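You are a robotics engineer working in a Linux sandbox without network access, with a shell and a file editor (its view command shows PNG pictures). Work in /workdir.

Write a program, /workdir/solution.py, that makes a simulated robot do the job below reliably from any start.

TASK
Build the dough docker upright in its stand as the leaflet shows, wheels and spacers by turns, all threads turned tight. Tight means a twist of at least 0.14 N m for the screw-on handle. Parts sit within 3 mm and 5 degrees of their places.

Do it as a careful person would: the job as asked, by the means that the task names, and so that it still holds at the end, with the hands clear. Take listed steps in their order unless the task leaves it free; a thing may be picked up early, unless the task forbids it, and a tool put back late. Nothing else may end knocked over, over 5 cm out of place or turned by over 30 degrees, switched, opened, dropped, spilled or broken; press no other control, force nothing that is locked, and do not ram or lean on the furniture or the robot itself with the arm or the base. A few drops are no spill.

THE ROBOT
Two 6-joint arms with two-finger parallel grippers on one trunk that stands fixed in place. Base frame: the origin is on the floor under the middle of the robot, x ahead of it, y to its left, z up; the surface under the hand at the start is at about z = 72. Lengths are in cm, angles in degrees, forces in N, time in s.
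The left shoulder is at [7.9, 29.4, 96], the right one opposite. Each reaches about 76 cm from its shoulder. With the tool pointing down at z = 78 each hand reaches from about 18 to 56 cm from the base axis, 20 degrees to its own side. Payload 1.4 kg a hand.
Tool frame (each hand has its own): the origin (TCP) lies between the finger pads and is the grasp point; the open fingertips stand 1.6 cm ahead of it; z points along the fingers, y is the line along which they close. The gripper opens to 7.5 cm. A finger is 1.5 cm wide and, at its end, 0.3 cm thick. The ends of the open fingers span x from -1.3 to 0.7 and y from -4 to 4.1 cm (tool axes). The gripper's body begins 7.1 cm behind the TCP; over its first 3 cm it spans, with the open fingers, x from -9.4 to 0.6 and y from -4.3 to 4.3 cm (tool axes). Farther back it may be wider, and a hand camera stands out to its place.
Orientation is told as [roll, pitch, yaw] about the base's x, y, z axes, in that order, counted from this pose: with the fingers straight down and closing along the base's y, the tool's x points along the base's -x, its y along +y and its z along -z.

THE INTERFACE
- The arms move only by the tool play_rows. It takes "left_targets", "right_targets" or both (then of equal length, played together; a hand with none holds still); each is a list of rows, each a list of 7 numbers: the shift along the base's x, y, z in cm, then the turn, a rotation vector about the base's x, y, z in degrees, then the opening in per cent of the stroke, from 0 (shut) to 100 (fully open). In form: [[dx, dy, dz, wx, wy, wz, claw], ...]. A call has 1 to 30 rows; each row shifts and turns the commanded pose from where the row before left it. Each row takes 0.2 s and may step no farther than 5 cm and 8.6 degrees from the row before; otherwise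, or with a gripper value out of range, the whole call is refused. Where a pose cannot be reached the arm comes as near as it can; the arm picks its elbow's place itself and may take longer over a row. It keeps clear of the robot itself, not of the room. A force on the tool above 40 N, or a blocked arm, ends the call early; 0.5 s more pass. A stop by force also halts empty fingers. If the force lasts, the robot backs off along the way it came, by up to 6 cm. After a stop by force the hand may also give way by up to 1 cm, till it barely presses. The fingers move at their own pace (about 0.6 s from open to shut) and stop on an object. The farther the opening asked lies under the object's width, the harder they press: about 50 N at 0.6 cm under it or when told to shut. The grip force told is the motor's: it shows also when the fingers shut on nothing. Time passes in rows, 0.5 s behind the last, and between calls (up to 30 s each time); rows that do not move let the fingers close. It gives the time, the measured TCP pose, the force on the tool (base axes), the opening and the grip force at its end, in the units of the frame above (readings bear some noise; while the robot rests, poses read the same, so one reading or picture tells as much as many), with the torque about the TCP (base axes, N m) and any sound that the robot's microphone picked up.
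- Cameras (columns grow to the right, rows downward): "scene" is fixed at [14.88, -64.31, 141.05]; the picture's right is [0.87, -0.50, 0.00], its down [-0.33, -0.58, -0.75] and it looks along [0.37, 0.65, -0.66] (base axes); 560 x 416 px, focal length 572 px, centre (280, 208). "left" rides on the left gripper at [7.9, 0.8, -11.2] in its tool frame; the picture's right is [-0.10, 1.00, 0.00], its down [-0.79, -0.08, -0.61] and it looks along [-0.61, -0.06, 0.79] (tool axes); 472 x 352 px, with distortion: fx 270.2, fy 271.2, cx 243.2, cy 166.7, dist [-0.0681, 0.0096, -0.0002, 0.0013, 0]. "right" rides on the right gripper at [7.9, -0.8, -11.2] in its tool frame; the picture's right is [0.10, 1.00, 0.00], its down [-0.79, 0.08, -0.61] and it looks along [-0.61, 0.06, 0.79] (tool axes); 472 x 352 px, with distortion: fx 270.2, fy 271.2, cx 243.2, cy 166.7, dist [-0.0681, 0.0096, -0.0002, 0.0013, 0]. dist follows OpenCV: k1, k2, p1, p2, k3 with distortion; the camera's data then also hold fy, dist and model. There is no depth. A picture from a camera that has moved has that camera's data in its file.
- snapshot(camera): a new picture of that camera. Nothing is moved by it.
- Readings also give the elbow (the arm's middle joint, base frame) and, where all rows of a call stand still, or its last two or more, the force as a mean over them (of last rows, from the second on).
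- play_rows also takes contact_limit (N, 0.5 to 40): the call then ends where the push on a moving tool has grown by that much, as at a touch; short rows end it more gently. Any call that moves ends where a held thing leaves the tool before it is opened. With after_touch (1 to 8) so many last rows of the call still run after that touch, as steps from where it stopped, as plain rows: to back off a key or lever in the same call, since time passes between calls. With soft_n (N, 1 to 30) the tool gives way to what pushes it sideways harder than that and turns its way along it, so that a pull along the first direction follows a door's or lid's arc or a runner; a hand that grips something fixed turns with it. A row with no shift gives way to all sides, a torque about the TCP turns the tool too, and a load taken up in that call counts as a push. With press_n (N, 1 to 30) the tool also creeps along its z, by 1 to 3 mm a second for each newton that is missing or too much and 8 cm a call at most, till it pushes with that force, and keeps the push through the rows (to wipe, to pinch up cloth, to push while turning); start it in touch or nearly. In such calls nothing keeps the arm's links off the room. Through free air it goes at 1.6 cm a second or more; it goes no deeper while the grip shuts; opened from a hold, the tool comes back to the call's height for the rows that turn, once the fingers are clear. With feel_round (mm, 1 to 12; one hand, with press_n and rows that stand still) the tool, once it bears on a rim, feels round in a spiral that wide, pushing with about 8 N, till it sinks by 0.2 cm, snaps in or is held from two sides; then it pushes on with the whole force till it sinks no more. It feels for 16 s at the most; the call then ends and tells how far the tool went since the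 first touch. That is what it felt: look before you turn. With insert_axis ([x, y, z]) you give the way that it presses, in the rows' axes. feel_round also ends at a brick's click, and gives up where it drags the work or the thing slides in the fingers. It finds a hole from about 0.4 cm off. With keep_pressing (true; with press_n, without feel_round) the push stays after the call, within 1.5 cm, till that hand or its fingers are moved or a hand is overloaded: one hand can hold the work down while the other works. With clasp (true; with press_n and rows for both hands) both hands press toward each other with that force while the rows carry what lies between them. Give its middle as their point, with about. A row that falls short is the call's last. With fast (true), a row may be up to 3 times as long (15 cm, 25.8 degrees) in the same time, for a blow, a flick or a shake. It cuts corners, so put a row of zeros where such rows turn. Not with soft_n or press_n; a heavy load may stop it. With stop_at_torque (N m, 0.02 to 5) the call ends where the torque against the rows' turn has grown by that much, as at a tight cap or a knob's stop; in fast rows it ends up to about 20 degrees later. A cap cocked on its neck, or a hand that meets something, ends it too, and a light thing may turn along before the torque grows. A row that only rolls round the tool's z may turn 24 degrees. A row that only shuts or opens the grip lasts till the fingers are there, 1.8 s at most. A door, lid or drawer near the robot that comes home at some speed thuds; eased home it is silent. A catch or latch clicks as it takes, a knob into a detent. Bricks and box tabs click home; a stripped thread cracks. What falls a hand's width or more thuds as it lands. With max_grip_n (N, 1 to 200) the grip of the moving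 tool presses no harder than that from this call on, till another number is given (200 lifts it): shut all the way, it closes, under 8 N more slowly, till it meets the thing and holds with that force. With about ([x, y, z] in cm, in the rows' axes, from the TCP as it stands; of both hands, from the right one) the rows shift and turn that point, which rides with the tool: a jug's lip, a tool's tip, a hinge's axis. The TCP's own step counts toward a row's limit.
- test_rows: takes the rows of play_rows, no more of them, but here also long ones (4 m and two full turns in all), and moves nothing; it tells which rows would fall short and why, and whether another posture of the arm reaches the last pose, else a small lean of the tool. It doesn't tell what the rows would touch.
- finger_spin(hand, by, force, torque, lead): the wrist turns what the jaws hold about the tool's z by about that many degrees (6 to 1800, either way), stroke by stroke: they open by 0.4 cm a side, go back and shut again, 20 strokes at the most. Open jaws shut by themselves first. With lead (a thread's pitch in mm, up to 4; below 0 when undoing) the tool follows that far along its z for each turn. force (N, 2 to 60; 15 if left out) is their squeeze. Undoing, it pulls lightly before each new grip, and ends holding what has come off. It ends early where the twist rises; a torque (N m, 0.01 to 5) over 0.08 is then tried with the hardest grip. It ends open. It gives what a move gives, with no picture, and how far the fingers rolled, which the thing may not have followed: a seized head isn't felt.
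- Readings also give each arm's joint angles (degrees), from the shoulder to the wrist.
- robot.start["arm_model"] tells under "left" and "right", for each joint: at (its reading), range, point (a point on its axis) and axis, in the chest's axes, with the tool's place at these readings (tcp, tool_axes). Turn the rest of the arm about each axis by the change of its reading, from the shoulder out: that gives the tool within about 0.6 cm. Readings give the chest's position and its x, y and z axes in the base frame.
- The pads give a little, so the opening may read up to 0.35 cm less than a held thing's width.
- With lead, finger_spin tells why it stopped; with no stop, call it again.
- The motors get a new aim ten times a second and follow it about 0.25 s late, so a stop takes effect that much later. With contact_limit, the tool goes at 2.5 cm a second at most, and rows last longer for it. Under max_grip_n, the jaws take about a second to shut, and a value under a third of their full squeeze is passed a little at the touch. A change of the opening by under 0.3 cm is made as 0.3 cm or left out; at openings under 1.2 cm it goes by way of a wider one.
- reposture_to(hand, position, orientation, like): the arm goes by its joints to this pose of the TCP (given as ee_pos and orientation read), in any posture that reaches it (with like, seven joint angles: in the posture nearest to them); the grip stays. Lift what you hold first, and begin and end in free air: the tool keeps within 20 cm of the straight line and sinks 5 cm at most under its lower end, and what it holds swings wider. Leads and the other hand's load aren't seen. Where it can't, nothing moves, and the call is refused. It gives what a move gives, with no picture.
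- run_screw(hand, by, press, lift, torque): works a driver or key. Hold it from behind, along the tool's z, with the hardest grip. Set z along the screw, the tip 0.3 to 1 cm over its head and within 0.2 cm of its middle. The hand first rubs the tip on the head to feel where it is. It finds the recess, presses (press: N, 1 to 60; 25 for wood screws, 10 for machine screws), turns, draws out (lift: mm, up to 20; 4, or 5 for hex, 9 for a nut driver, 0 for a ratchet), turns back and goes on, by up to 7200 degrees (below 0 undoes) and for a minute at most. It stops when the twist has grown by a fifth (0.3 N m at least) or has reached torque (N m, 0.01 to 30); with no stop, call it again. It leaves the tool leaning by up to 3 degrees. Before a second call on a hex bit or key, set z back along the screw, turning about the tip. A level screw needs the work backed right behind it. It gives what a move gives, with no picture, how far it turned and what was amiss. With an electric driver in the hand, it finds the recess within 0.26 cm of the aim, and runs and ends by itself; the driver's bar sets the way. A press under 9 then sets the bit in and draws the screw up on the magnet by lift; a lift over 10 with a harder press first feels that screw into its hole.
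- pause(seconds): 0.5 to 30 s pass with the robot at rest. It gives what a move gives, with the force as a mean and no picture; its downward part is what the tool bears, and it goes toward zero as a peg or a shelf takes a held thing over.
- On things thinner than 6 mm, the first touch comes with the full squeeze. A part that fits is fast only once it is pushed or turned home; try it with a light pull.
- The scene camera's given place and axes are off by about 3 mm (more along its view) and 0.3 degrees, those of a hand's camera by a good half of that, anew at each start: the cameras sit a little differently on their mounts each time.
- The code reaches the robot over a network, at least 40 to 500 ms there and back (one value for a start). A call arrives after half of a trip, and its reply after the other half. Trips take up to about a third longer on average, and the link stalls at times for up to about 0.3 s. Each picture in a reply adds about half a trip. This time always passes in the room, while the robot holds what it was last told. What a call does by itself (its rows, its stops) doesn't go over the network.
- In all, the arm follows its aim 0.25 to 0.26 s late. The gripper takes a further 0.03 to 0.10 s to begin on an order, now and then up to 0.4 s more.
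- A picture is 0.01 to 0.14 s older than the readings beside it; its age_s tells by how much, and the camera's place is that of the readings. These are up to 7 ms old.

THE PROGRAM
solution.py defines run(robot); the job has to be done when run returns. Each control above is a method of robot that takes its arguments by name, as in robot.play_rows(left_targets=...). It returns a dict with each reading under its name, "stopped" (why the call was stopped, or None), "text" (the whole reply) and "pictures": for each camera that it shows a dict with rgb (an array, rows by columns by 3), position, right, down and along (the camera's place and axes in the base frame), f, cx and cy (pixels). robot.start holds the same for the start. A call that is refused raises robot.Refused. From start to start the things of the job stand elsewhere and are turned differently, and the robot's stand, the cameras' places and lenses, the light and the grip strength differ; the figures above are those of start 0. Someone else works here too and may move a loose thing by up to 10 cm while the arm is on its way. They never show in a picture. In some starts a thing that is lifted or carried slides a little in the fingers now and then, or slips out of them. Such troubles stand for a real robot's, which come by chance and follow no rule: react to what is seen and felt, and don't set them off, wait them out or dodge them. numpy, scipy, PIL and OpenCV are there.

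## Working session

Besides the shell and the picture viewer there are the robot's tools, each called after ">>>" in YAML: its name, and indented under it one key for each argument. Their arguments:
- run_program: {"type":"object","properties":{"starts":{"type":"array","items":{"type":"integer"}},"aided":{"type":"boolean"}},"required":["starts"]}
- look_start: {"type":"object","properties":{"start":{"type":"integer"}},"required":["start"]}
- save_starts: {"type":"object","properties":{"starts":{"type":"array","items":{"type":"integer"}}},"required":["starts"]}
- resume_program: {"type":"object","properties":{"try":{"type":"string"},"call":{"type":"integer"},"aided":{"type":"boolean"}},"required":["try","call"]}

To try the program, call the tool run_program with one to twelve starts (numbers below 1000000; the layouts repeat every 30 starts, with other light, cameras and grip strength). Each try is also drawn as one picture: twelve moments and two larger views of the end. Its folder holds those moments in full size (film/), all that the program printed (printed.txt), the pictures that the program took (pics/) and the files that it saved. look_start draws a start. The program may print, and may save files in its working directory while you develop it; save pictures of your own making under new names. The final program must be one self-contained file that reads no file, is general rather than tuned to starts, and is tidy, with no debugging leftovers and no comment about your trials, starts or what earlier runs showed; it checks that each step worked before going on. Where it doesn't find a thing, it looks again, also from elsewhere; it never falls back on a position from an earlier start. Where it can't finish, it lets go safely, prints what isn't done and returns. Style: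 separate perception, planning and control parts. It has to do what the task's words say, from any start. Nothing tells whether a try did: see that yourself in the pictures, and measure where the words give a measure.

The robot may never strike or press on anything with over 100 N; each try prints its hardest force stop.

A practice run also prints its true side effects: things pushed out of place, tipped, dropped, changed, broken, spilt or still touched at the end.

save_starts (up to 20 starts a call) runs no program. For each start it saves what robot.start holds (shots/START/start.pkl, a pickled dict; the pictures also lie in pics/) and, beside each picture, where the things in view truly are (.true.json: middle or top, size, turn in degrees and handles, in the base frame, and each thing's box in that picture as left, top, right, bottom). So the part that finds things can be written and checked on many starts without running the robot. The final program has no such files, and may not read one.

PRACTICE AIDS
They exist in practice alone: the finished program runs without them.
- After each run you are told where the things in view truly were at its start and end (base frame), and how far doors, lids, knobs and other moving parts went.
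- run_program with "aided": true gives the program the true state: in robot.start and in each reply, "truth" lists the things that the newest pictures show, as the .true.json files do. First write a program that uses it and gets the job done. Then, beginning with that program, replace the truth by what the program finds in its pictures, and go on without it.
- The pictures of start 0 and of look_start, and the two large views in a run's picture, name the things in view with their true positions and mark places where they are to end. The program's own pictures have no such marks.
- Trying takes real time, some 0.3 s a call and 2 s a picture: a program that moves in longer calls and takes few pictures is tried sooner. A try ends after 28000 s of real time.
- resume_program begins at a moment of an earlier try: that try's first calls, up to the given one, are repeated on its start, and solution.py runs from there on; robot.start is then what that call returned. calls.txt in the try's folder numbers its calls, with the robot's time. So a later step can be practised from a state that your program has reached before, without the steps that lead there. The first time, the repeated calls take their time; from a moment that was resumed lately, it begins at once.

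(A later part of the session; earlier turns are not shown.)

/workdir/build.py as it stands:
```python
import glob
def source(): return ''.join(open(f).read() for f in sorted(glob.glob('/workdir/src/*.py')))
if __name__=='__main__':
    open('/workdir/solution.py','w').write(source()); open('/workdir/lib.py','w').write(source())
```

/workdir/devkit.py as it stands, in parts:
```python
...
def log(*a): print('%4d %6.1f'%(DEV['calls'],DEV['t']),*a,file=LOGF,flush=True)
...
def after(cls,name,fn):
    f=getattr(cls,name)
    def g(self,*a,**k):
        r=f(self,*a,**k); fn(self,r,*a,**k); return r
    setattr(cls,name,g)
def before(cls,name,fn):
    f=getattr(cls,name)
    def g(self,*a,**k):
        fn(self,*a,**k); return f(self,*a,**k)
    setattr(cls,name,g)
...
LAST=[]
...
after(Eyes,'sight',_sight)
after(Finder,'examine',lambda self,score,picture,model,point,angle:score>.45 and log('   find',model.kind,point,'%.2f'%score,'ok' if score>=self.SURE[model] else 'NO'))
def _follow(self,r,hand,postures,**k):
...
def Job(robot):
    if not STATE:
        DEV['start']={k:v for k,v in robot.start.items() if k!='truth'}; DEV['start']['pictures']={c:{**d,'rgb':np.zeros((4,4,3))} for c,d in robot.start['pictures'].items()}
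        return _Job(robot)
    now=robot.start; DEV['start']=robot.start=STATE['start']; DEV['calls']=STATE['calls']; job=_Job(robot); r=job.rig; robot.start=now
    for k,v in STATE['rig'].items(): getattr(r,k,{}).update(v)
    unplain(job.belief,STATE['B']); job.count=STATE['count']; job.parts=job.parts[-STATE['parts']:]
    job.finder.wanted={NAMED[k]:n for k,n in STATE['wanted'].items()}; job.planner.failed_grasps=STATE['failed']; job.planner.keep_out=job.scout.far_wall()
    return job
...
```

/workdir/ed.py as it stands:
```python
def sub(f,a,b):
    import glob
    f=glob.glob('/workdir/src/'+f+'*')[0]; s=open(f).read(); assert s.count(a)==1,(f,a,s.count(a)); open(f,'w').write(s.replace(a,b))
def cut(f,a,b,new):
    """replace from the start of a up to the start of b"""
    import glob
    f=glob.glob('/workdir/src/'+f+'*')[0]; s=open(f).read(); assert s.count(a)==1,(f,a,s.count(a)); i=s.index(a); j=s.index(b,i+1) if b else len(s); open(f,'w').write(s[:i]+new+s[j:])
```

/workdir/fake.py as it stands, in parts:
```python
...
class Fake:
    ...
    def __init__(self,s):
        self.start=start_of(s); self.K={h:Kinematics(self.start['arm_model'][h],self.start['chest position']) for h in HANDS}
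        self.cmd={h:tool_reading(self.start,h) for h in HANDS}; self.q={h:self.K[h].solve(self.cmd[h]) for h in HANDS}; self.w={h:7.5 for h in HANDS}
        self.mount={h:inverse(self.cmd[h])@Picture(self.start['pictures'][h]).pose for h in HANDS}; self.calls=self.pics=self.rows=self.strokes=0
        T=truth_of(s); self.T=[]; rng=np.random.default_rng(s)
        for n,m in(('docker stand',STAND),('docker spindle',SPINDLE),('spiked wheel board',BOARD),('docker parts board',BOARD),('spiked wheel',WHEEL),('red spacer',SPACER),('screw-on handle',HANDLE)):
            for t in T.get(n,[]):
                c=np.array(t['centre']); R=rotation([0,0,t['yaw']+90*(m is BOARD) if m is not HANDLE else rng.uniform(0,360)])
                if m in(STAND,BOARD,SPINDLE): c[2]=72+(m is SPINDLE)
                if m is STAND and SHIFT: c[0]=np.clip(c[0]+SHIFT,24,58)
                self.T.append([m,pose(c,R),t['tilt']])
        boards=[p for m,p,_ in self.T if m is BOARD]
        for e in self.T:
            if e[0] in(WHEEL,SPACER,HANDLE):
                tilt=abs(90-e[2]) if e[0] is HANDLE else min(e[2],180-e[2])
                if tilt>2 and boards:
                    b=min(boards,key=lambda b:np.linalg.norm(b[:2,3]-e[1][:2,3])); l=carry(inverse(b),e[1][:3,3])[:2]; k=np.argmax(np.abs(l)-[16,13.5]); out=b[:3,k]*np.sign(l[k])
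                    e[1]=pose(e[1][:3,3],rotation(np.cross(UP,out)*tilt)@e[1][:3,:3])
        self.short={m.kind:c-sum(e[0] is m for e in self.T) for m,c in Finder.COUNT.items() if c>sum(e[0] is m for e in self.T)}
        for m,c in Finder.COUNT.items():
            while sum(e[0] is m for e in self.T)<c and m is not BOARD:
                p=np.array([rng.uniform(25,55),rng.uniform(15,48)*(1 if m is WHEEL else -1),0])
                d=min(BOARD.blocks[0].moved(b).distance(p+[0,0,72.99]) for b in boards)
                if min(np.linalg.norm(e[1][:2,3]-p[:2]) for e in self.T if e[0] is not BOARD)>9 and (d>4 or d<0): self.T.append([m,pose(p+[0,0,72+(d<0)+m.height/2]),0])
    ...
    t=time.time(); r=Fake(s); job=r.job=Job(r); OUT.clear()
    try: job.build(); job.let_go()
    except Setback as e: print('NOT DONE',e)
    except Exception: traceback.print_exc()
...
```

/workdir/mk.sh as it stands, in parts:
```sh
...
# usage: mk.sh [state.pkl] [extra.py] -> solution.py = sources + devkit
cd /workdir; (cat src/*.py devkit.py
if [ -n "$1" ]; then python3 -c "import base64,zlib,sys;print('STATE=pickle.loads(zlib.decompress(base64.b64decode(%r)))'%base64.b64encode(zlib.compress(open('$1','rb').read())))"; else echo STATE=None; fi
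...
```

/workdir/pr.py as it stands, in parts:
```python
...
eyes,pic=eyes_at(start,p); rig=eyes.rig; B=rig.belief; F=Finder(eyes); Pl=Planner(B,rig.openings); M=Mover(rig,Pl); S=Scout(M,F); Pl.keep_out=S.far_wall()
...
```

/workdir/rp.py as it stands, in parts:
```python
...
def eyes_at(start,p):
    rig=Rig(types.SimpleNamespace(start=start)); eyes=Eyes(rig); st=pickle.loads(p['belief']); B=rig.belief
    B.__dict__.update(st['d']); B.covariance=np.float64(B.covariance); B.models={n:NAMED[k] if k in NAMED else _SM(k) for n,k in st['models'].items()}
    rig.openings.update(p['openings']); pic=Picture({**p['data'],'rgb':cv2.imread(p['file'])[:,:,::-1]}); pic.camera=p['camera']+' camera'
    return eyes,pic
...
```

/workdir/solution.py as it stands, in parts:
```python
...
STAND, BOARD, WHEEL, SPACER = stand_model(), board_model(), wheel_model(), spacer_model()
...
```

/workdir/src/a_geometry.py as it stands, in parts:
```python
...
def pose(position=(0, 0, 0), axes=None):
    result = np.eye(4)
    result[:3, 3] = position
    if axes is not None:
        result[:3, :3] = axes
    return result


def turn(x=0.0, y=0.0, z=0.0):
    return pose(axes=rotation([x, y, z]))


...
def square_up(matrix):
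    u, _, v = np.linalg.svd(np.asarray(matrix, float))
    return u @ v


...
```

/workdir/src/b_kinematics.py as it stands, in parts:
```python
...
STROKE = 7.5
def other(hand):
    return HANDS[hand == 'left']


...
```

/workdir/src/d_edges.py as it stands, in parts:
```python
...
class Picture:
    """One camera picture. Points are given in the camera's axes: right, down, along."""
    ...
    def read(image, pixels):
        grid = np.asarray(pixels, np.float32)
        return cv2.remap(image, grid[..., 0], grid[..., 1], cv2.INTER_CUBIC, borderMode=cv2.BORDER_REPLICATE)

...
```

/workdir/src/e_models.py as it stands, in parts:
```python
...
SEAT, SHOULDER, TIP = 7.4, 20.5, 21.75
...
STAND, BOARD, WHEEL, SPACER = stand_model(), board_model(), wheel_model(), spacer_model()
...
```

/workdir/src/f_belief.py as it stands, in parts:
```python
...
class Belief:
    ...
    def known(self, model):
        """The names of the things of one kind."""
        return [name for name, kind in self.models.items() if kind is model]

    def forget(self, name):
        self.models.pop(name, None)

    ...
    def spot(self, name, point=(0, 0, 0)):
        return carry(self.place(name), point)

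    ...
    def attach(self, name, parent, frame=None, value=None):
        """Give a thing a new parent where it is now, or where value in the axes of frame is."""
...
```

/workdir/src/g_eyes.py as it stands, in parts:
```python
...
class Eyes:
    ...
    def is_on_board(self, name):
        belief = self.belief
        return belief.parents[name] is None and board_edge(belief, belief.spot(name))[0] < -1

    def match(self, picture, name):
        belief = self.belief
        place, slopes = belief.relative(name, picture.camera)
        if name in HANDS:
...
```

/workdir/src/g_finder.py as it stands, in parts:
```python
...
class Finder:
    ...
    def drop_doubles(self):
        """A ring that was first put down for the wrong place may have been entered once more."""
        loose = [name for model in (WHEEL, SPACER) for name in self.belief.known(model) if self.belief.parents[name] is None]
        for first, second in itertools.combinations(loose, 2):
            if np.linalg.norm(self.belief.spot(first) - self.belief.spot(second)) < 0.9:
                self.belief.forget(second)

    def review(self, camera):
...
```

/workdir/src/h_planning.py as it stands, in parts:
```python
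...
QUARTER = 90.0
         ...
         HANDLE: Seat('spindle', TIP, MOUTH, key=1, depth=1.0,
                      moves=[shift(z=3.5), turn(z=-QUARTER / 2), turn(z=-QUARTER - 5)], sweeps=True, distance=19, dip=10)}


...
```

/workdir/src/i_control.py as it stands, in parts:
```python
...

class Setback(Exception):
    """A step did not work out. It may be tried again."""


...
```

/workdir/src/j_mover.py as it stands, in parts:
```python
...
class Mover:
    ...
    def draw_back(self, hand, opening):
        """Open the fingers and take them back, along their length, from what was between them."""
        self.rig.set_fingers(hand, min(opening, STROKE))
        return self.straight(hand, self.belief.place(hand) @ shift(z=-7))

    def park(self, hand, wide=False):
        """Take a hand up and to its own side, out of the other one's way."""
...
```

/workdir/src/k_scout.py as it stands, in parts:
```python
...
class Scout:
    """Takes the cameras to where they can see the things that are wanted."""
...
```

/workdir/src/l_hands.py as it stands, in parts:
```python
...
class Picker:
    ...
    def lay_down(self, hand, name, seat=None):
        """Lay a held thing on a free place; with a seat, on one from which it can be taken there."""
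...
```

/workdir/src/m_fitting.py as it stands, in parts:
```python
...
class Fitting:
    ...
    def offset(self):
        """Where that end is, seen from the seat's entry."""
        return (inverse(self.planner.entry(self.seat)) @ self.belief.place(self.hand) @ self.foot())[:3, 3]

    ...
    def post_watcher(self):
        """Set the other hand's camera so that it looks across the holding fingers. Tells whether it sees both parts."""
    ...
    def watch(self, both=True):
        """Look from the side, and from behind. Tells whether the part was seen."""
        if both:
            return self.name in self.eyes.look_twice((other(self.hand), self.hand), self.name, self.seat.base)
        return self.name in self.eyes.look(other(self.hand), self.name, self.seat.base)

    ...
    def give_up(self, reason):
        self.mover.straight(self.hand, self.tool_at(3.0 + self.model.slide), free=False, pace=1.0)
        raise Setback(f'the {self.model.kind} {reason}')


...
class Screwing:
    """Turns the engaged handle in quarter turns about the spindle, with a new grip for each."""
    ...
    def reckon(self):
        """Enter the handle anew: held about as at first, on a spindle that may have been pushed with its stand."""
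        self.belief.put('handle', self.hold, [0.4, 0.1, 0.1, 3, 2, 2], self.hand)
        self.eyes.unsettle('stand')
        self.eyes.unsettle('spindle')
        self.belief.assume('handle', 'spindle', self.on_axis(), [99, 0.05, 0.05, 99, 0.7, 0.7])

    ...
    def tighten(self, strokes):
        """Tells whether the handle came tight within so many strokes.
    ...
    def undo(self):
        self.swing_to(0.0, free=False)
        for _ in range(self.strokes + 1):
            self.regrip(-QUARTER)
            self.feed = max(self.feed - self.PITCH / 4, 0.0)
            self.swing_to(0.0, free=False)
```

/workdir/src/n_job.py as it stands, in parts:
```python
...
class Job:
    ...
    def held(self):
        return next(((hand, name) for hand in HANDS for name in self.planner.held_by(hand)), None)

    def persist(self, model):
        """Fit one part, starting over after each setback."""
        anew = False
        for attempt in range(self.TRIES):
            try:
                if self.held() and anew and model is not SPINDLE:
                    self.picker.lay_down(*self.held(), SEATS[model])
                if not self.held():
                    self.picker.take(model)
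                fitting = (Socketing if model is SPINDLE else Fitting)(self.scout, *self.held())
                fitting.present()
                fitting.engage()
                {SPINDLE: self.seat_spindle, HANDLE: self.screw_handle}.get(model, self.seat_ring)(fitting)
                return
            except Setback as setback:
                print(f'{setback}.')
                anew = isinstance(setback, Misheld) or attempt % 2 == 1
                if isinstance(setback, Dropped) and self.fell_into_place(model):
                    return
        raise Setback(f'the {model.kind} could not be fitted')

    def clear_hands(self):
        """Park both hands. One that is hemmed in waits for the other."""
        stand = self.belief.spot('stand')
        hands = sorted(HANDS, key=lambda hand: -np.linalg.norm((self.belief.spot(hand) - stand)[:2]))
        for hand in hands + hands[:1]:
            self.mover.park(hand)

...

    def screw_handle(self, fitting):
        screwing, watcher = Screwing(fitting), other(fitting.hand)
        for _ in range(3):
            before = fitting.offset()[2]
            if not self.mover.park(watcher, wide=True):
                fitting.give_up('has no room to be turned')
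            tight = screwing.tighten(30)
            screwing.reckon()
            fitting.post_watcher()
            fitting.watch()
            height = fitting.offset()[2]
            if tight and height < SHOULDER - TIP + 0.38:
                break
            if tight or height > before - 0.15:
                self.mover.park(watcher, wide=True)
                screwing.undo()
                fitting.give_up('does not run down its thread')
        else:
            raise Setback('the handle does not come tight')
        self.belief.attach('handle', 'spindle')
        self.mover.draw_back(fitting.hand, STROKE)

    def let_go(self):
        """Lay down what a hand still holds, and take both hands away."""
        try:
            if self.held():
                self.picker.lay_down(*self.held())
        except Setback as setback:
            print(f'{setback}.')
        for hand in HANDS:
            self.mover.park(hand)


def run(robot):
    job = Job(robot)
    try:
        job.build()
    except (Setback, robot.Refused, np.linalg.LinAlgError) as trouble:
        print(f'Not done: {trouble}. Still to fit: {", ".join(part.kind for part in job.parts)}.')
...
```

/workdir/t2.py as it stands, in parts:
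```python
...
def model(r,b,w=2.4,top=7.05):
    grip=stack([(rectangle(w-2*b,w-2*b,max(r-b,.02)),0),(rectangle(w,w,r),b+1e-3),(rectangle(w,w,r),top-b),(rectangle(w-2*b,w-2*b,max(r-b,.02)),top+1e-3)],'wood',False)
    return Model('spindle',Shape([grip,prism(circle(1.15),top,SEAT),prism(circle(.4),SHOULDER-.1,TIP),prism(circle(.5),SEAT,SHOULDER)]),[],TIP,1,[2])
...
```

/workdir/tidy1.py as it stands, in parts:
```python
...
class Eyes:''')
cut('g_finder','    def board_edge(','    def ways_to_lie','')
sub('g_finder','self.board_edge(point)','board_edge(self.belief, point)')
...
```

```bash
cd /workdir && python3 - <<'E'
from ed import *
sub('g_finder','''        loose = [name for model in (WHEEL, SPACER) for name in self.belief.known(model) if self.belief.parents[name] is None]
        for first, second in itertools.combinations(loose, 2):
            if np.linalg.norm(self.belief.spot(first) - self.belief.spot(second)) < 0.9:
                self.belief.forget(second)
''','''        belief = self.belief
        loose = [name for name in belief.known(WHEEL) + belief.known(SPACER) if belief.parents[name] is None]
        for first, second in itertools.combinations(loose, 2):
            if np.linalg.norm(belief.spot(first) - belief.spot(second)) < 0.9:
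                belief.forget(second)
''')
sub('h_','''turn(z=-QUARTER - 5)], sweeps=True, distance=19, dip=10)}''','''turn(z=-QUARTER - 5)],
                      sweeps=True, distance=19, dip=10)}''')
s=open('fake.py').read()
s=s.replace("Picture(self.start['pictures'][h]).pose","(lambda d:pose(d['position'],square_up(np.transpose([d['right'],d['down'],d['along']]))))(self.start['pictures'][h])")
open('fake.py','w').write(s)
s=open('rp.py').read()
s=s.replace("pic=Picture({**p['data'],'rgb':cv2.imread(p['file'])[:,:,::-1]}); pic.camera=p['camera']+' camera'","pic=Picture(p['camera']+' camera',{**p['data'],'rgb':cv2.imread(p['file'])[:,:,::-1]})")
open('rp.py','w').write(s)
s=open('devkit.py').read()
i=s.index("after(Finder,'examine'"); j=s.index('\n',i)
s=s[:i]+"""before(Finder,'examine',lambda self,picture,model,*a:(LAST.clear(),DEV.update(n=len(self.belief.known(model)))))
after(Finder,'examine',lambda self,r,picture,model,point,angle:max([m.score for m in LAST]+[0])>.45 and log('   find',model.kind,point,'%.2f'%max(m.score for m in LAST),'ok' if len(self.belief.known(model))>DEV['n'] else 'NO'))"""+s[j:]
s=s.replace("    now=robot.start;","    Scout.survey=lambda self:None\n    now=robot.start;")
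open('devkit.py','w').write(s)
E
cat dbg.py | head -30; cat rp.py; cat pr.py; python3 build.py; python3 fake.py 0 3 11 20
```

```text
import build; exec(compile(build.source(),'lib','exec'))
import pickle, json, time
from mont import mont
np.set_printoptions(precision=2,suppress=True,linewidth=200)
def overlay(pic,outs,scale=3,crop=True,size=None,pad=12,gamma=1.0):
    im=cv2.resize((255*(pic.rgb[:,:,::-1]/255)**gamma).astype(np.uint8),None,fx=scale,fy=scale,interpolation=cv2.INTER_CUBIC)
    P=[o.pixels for o in outs if len(o.pixels)]
    for px in P:
        for u in px: cv2.circle(im,tuple(np.round(((u+.5)*scale-.5)*16).astype(int)),12,(0,255,0),-1,cv2.LINE_AA,4)
    if crop and P:
        a=np.vstack(P); c=(a.min(0)+a.max(0))/2; s=(a.max(0)-a.min(0)).max()/2+pad
        im=cv2.getRectSubPix(im,(int(2*s*scale),)*2,tuple(float(v) for v in c*scale))
    if size: im=cv2.resize(im,(size,int(size*im.shape[0]/im.shape[1])),interpolation=cv2.INTER_AREA)
    return im
def truth_of(s):
    T={}
    for c in ['scene','left','right']:
        for t in json.load(open(f'/workdir/shots/{s%30}/pics/000_{c}.true.json'))['things']:
            T[(t['name'],tuple(t['centre']))]=t
    o={}
    for (n,c),t in T.items(): o.setdefault(n,[]).append(t)
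    return o
def start_of(s): return pickle.load(open(f'/workdir/shots/{s}/start.pkl','rb'))
def read_pose(r,h): return pose(r[h+'_ee_pos'],Rotation.from_euler('xyz',r[h+'_orientation'],degrees=True).as_matrix()@FINGERS_DOWN)
"""replay helpers: eyes_at(run,p) gives (eyes,picture) with the belief as it was before that picture"""
exec(open('ov.py').read().split("if __name__")[0])
import types
NAMED={'STAND':STAND,'BOARD':BOARD,'WHEEL':WHEEL,'SPACER':SPACER,'SPINDLE':SPINDLE,'HANDLE':HANDLE,'HOLDER':HOLDER,'PEG':PEG}
_SM=functools.lru_cache(None)(spindle_model)
def eyes_at(start,p):
    rig=Rig(types.SimpleNamespace(start=start)); eyes=Eyes(rig); st=pickle.loads(p['belief']); B=rig.belief
    B.__dict__.update(st['d']); B.covariance=np.float64(B.covariance); B.models={n:NAMED[k] if k in NAMED else _SM(k) for n,k in st['models'].items()}
    rig.openings.update(p['openings']); pic=Picture(p['camera']+' camera',{**p['data'],'rgb':cv2.imread(p['file'])[:,:,::-1]})
    return eyes,pic
def true_in(p,word): return [x for x in p['truth'] or () if x['name'].endswith(word)]
exec(open('rp.py').read())
run=sys.argv[1]; start,P=load_run(run); p=next(p for p in P if p['n']==int(sys.argv[2]))
eyes,pic=eyes_at(start,p); rig=eyes.rig; B=rig.belief; F=Finder(eyes); Pl=Planner(B,rig.openings); M=Mover(rig,Pl); S=Scout(M,F); Pl.keep_out=S.far_wall()
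hand,name=next((h,n) for h in HANDS for n in Pl.held_by(h))
f=Fitting(S,hand,name)
print({n:B.spot(n) for n in list(B.models)+list(HANDS)}); print('wall',Pl.keep_out[0].place[:3,3])
tools,costs=Pl.deliveries(hand,inverse(B.values[name])[None],f.seat); print(costs)
for k in np.argsort(costs[0])[:4]:
    f.axes=tools[0,k,:3,:3]; t=f.tool_at(3.0); g=rig.kinematics[hand].solve(t); print(k,t[:3,3],g,Pl.slack(hand,g))
    for b in Pl.obstacles(hand):
        c=Pl.clearance(hand,g[None],[b])[0]; c0=Pl.clearance(hand,B.true_joints(hand)[None],[b])[0]
        if min(c,c0)<2: print('    ',b.place[:3,3],b.half,b.radius,'goal %.2f start %.2f'%(c,c0))
    t0=time.time(); print('   path',Pl.path(hand,g) is not None,time.time()-t0)
0 S10 spi:r0.8 whe:l0.1 spa:r0.1 whe:l0.1 spa:l0.6 whe:l0.1 spa:r0.6 whe:l0.5 spa:l0.9 whe:l0.9 han:r1.6 calls 314 pics 176 t 677 22s
3 S17 spi:r0.5 whe:l0.0 spa:r0.0 whe:l0.1 spa:r0.0 whe:l0.1 spa:r0.1 whe:l0.2 spa:r1.0 whe:l1.1 han:r0.1 LAY han:r2.4 calls 334 pics 188 t 722 25s
11 S10 spi:r0.4 whe:l0.0 spa:r0.3 whe:l0.1 spa:r0.4 whe:l0.1 spa:r1.0 whe:l0.9 spa:r2.0 whe:l1.0 han:r0.2 LAY han:r2.6 calls 328 pics 182 t 746 48s
20 S10 spi:r0.5 whe:l0.3 spa:r0.1 whe:l0.3 spa:r0.1 whe:l0.5 spa:r0.3 whe:l0.5 spa:r0.8 whe:l2.1 han:r2.0 calls 313 pics 176 t 667 20s
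```

```bash
cd /workdir && python3 - <<'E'
from ed import *
sub('i_','''class Setback(Exception):''','''class Failure(Exception):
    """The job cannot be finished."""


class Setback(Failure):''')
sub('n_','''        raise Setback(f'the {model.kind} could not be fitted')''','''        raise Failure(f'the {model.kind} could not be fitted')''')
cut('n_','''    def screw_handle(self''',None,'''    def screw_handle(self, fitting):
        """Turn the handle until it is tight, and see that it has truly run down to the top wheel."""
        screwing, watcher = Screwing(fitting), other(fitting.hand)
        for _ in range(3):
            before = fitting.offset()[2]
            if not self.mover.park(watcher, wide=True) and not screwing.strokes:
                fitting.give_up('has no room to be turned')
            tight = screwing.tighten(30)
            screwing.reckon()
            fitting.post_watcher()
            fitting.watch()
            height = fitting.offset()[2]
            if tight and height < SHOULDER - TIP + 0.38:
                break
            if tight or height > before - 0.15:
                self.mover.park(watcher, wide=True)
                screwing.undo()
                fitting.give_up('does not run down its thread')
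        self.belief.attach('handle', 'spindle')
        self.mover.draw_back(fitting.hand, STROKE)
        if not tight:
            raise Failure('the handle does not come tight')

    def let_go(self):
        if self.held():
            self.picker.lay_down(*self.held())


def run(robot):
    job = Job(robot)
    for step in (job.build, job.let_go, job.clear_hands):
        try:
            step()
        except (Failure, robot.Refused, np.linalg.LinAlgError) as trouble:
            print(f'Stopped: {trouble}.')
    if job.parts:
        print('Not done. Still to fit:', ', '.join(part.kind for part in job.parts))
''')
sub('n_','''            if not self.mover.park(watcher, wide=True) and not screwing.strokes:''','''            if not self.mover.park(watcher, wide=True):''')
s=open('fake.py').read().replace('job.let_go()','job.let_go(); job.clear_hands()').replace('except Setback','except Failure'); open('fake.py','w').write(s)
E
python3 build.py; python3 fake.py 1 6 & python3 fake.py 14 27; wait
```

```text
1 S10 spi:r0.6 whe:l0.1 spa:r0.0 whe:l0.1 spa:r0.0 whe:l0.1 spa:r0.1 whe:l0.1 spa:r0.2 whe:l0.1 han:r1.4 LAY han:r1.4 calls 323 pics 182 t 682 24s
14 S35 spi:r0.6 whe:l0.1 spa:r0.1 whe:l0.1 spa:r0.1 whe:l0.2 spa:r1.4 LAY spa:r0.1 whe:l0.5 spa:r5.9 whe:l1.3 han:r3.3 calls 352 pics 206 t 777 35s
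6 S10 spi:r0.6 whe:l0.0 spa:r0.0 whe:l0.0 spa:r0.1 whe:l0.1 spa:r1.1 whe:l0.6 spa:r1.1 LAY spa:r0.0 whe:l0.9 han:r0.1 LAY han:l1.6 calls 338 pics 187 t 732 30s
27 S17 spi:r0.6 whe:l0.0 spa:r0.1 whe:l0.0 spa:r0.1 whe:l0.1 spa:r1.4 whe:r0.7 spa:r2.8 whe:l0.9 han:r2.9 calls 320 pics 182 t 684 24s
```

```bash
cd /workdir && python3 - <<'E'
from ed import *
sub('n_','''        stand = self.belief.spot('stand')
''','''        stand = self.belief.spot('stand') if self.belief.known(STAND) else np.zeros(3)
''')
E
python3 build.py; cp -r src src_v8; python3 fake.py 2; grep -n "truth\|open(\|pickle" solution.py; wc -l solution.py
```

```text
2 S18 spi:r0.5 whe:l0.1 spa:r0.0 whe:l0.1 spa:r0.1 whe:l0.1 spa:r0.8 whe:l0.5 spa:l0.8 whe:l1.0 han:r2.8 calls 325 pics 184 t 711 30s
2414 solution.py
```

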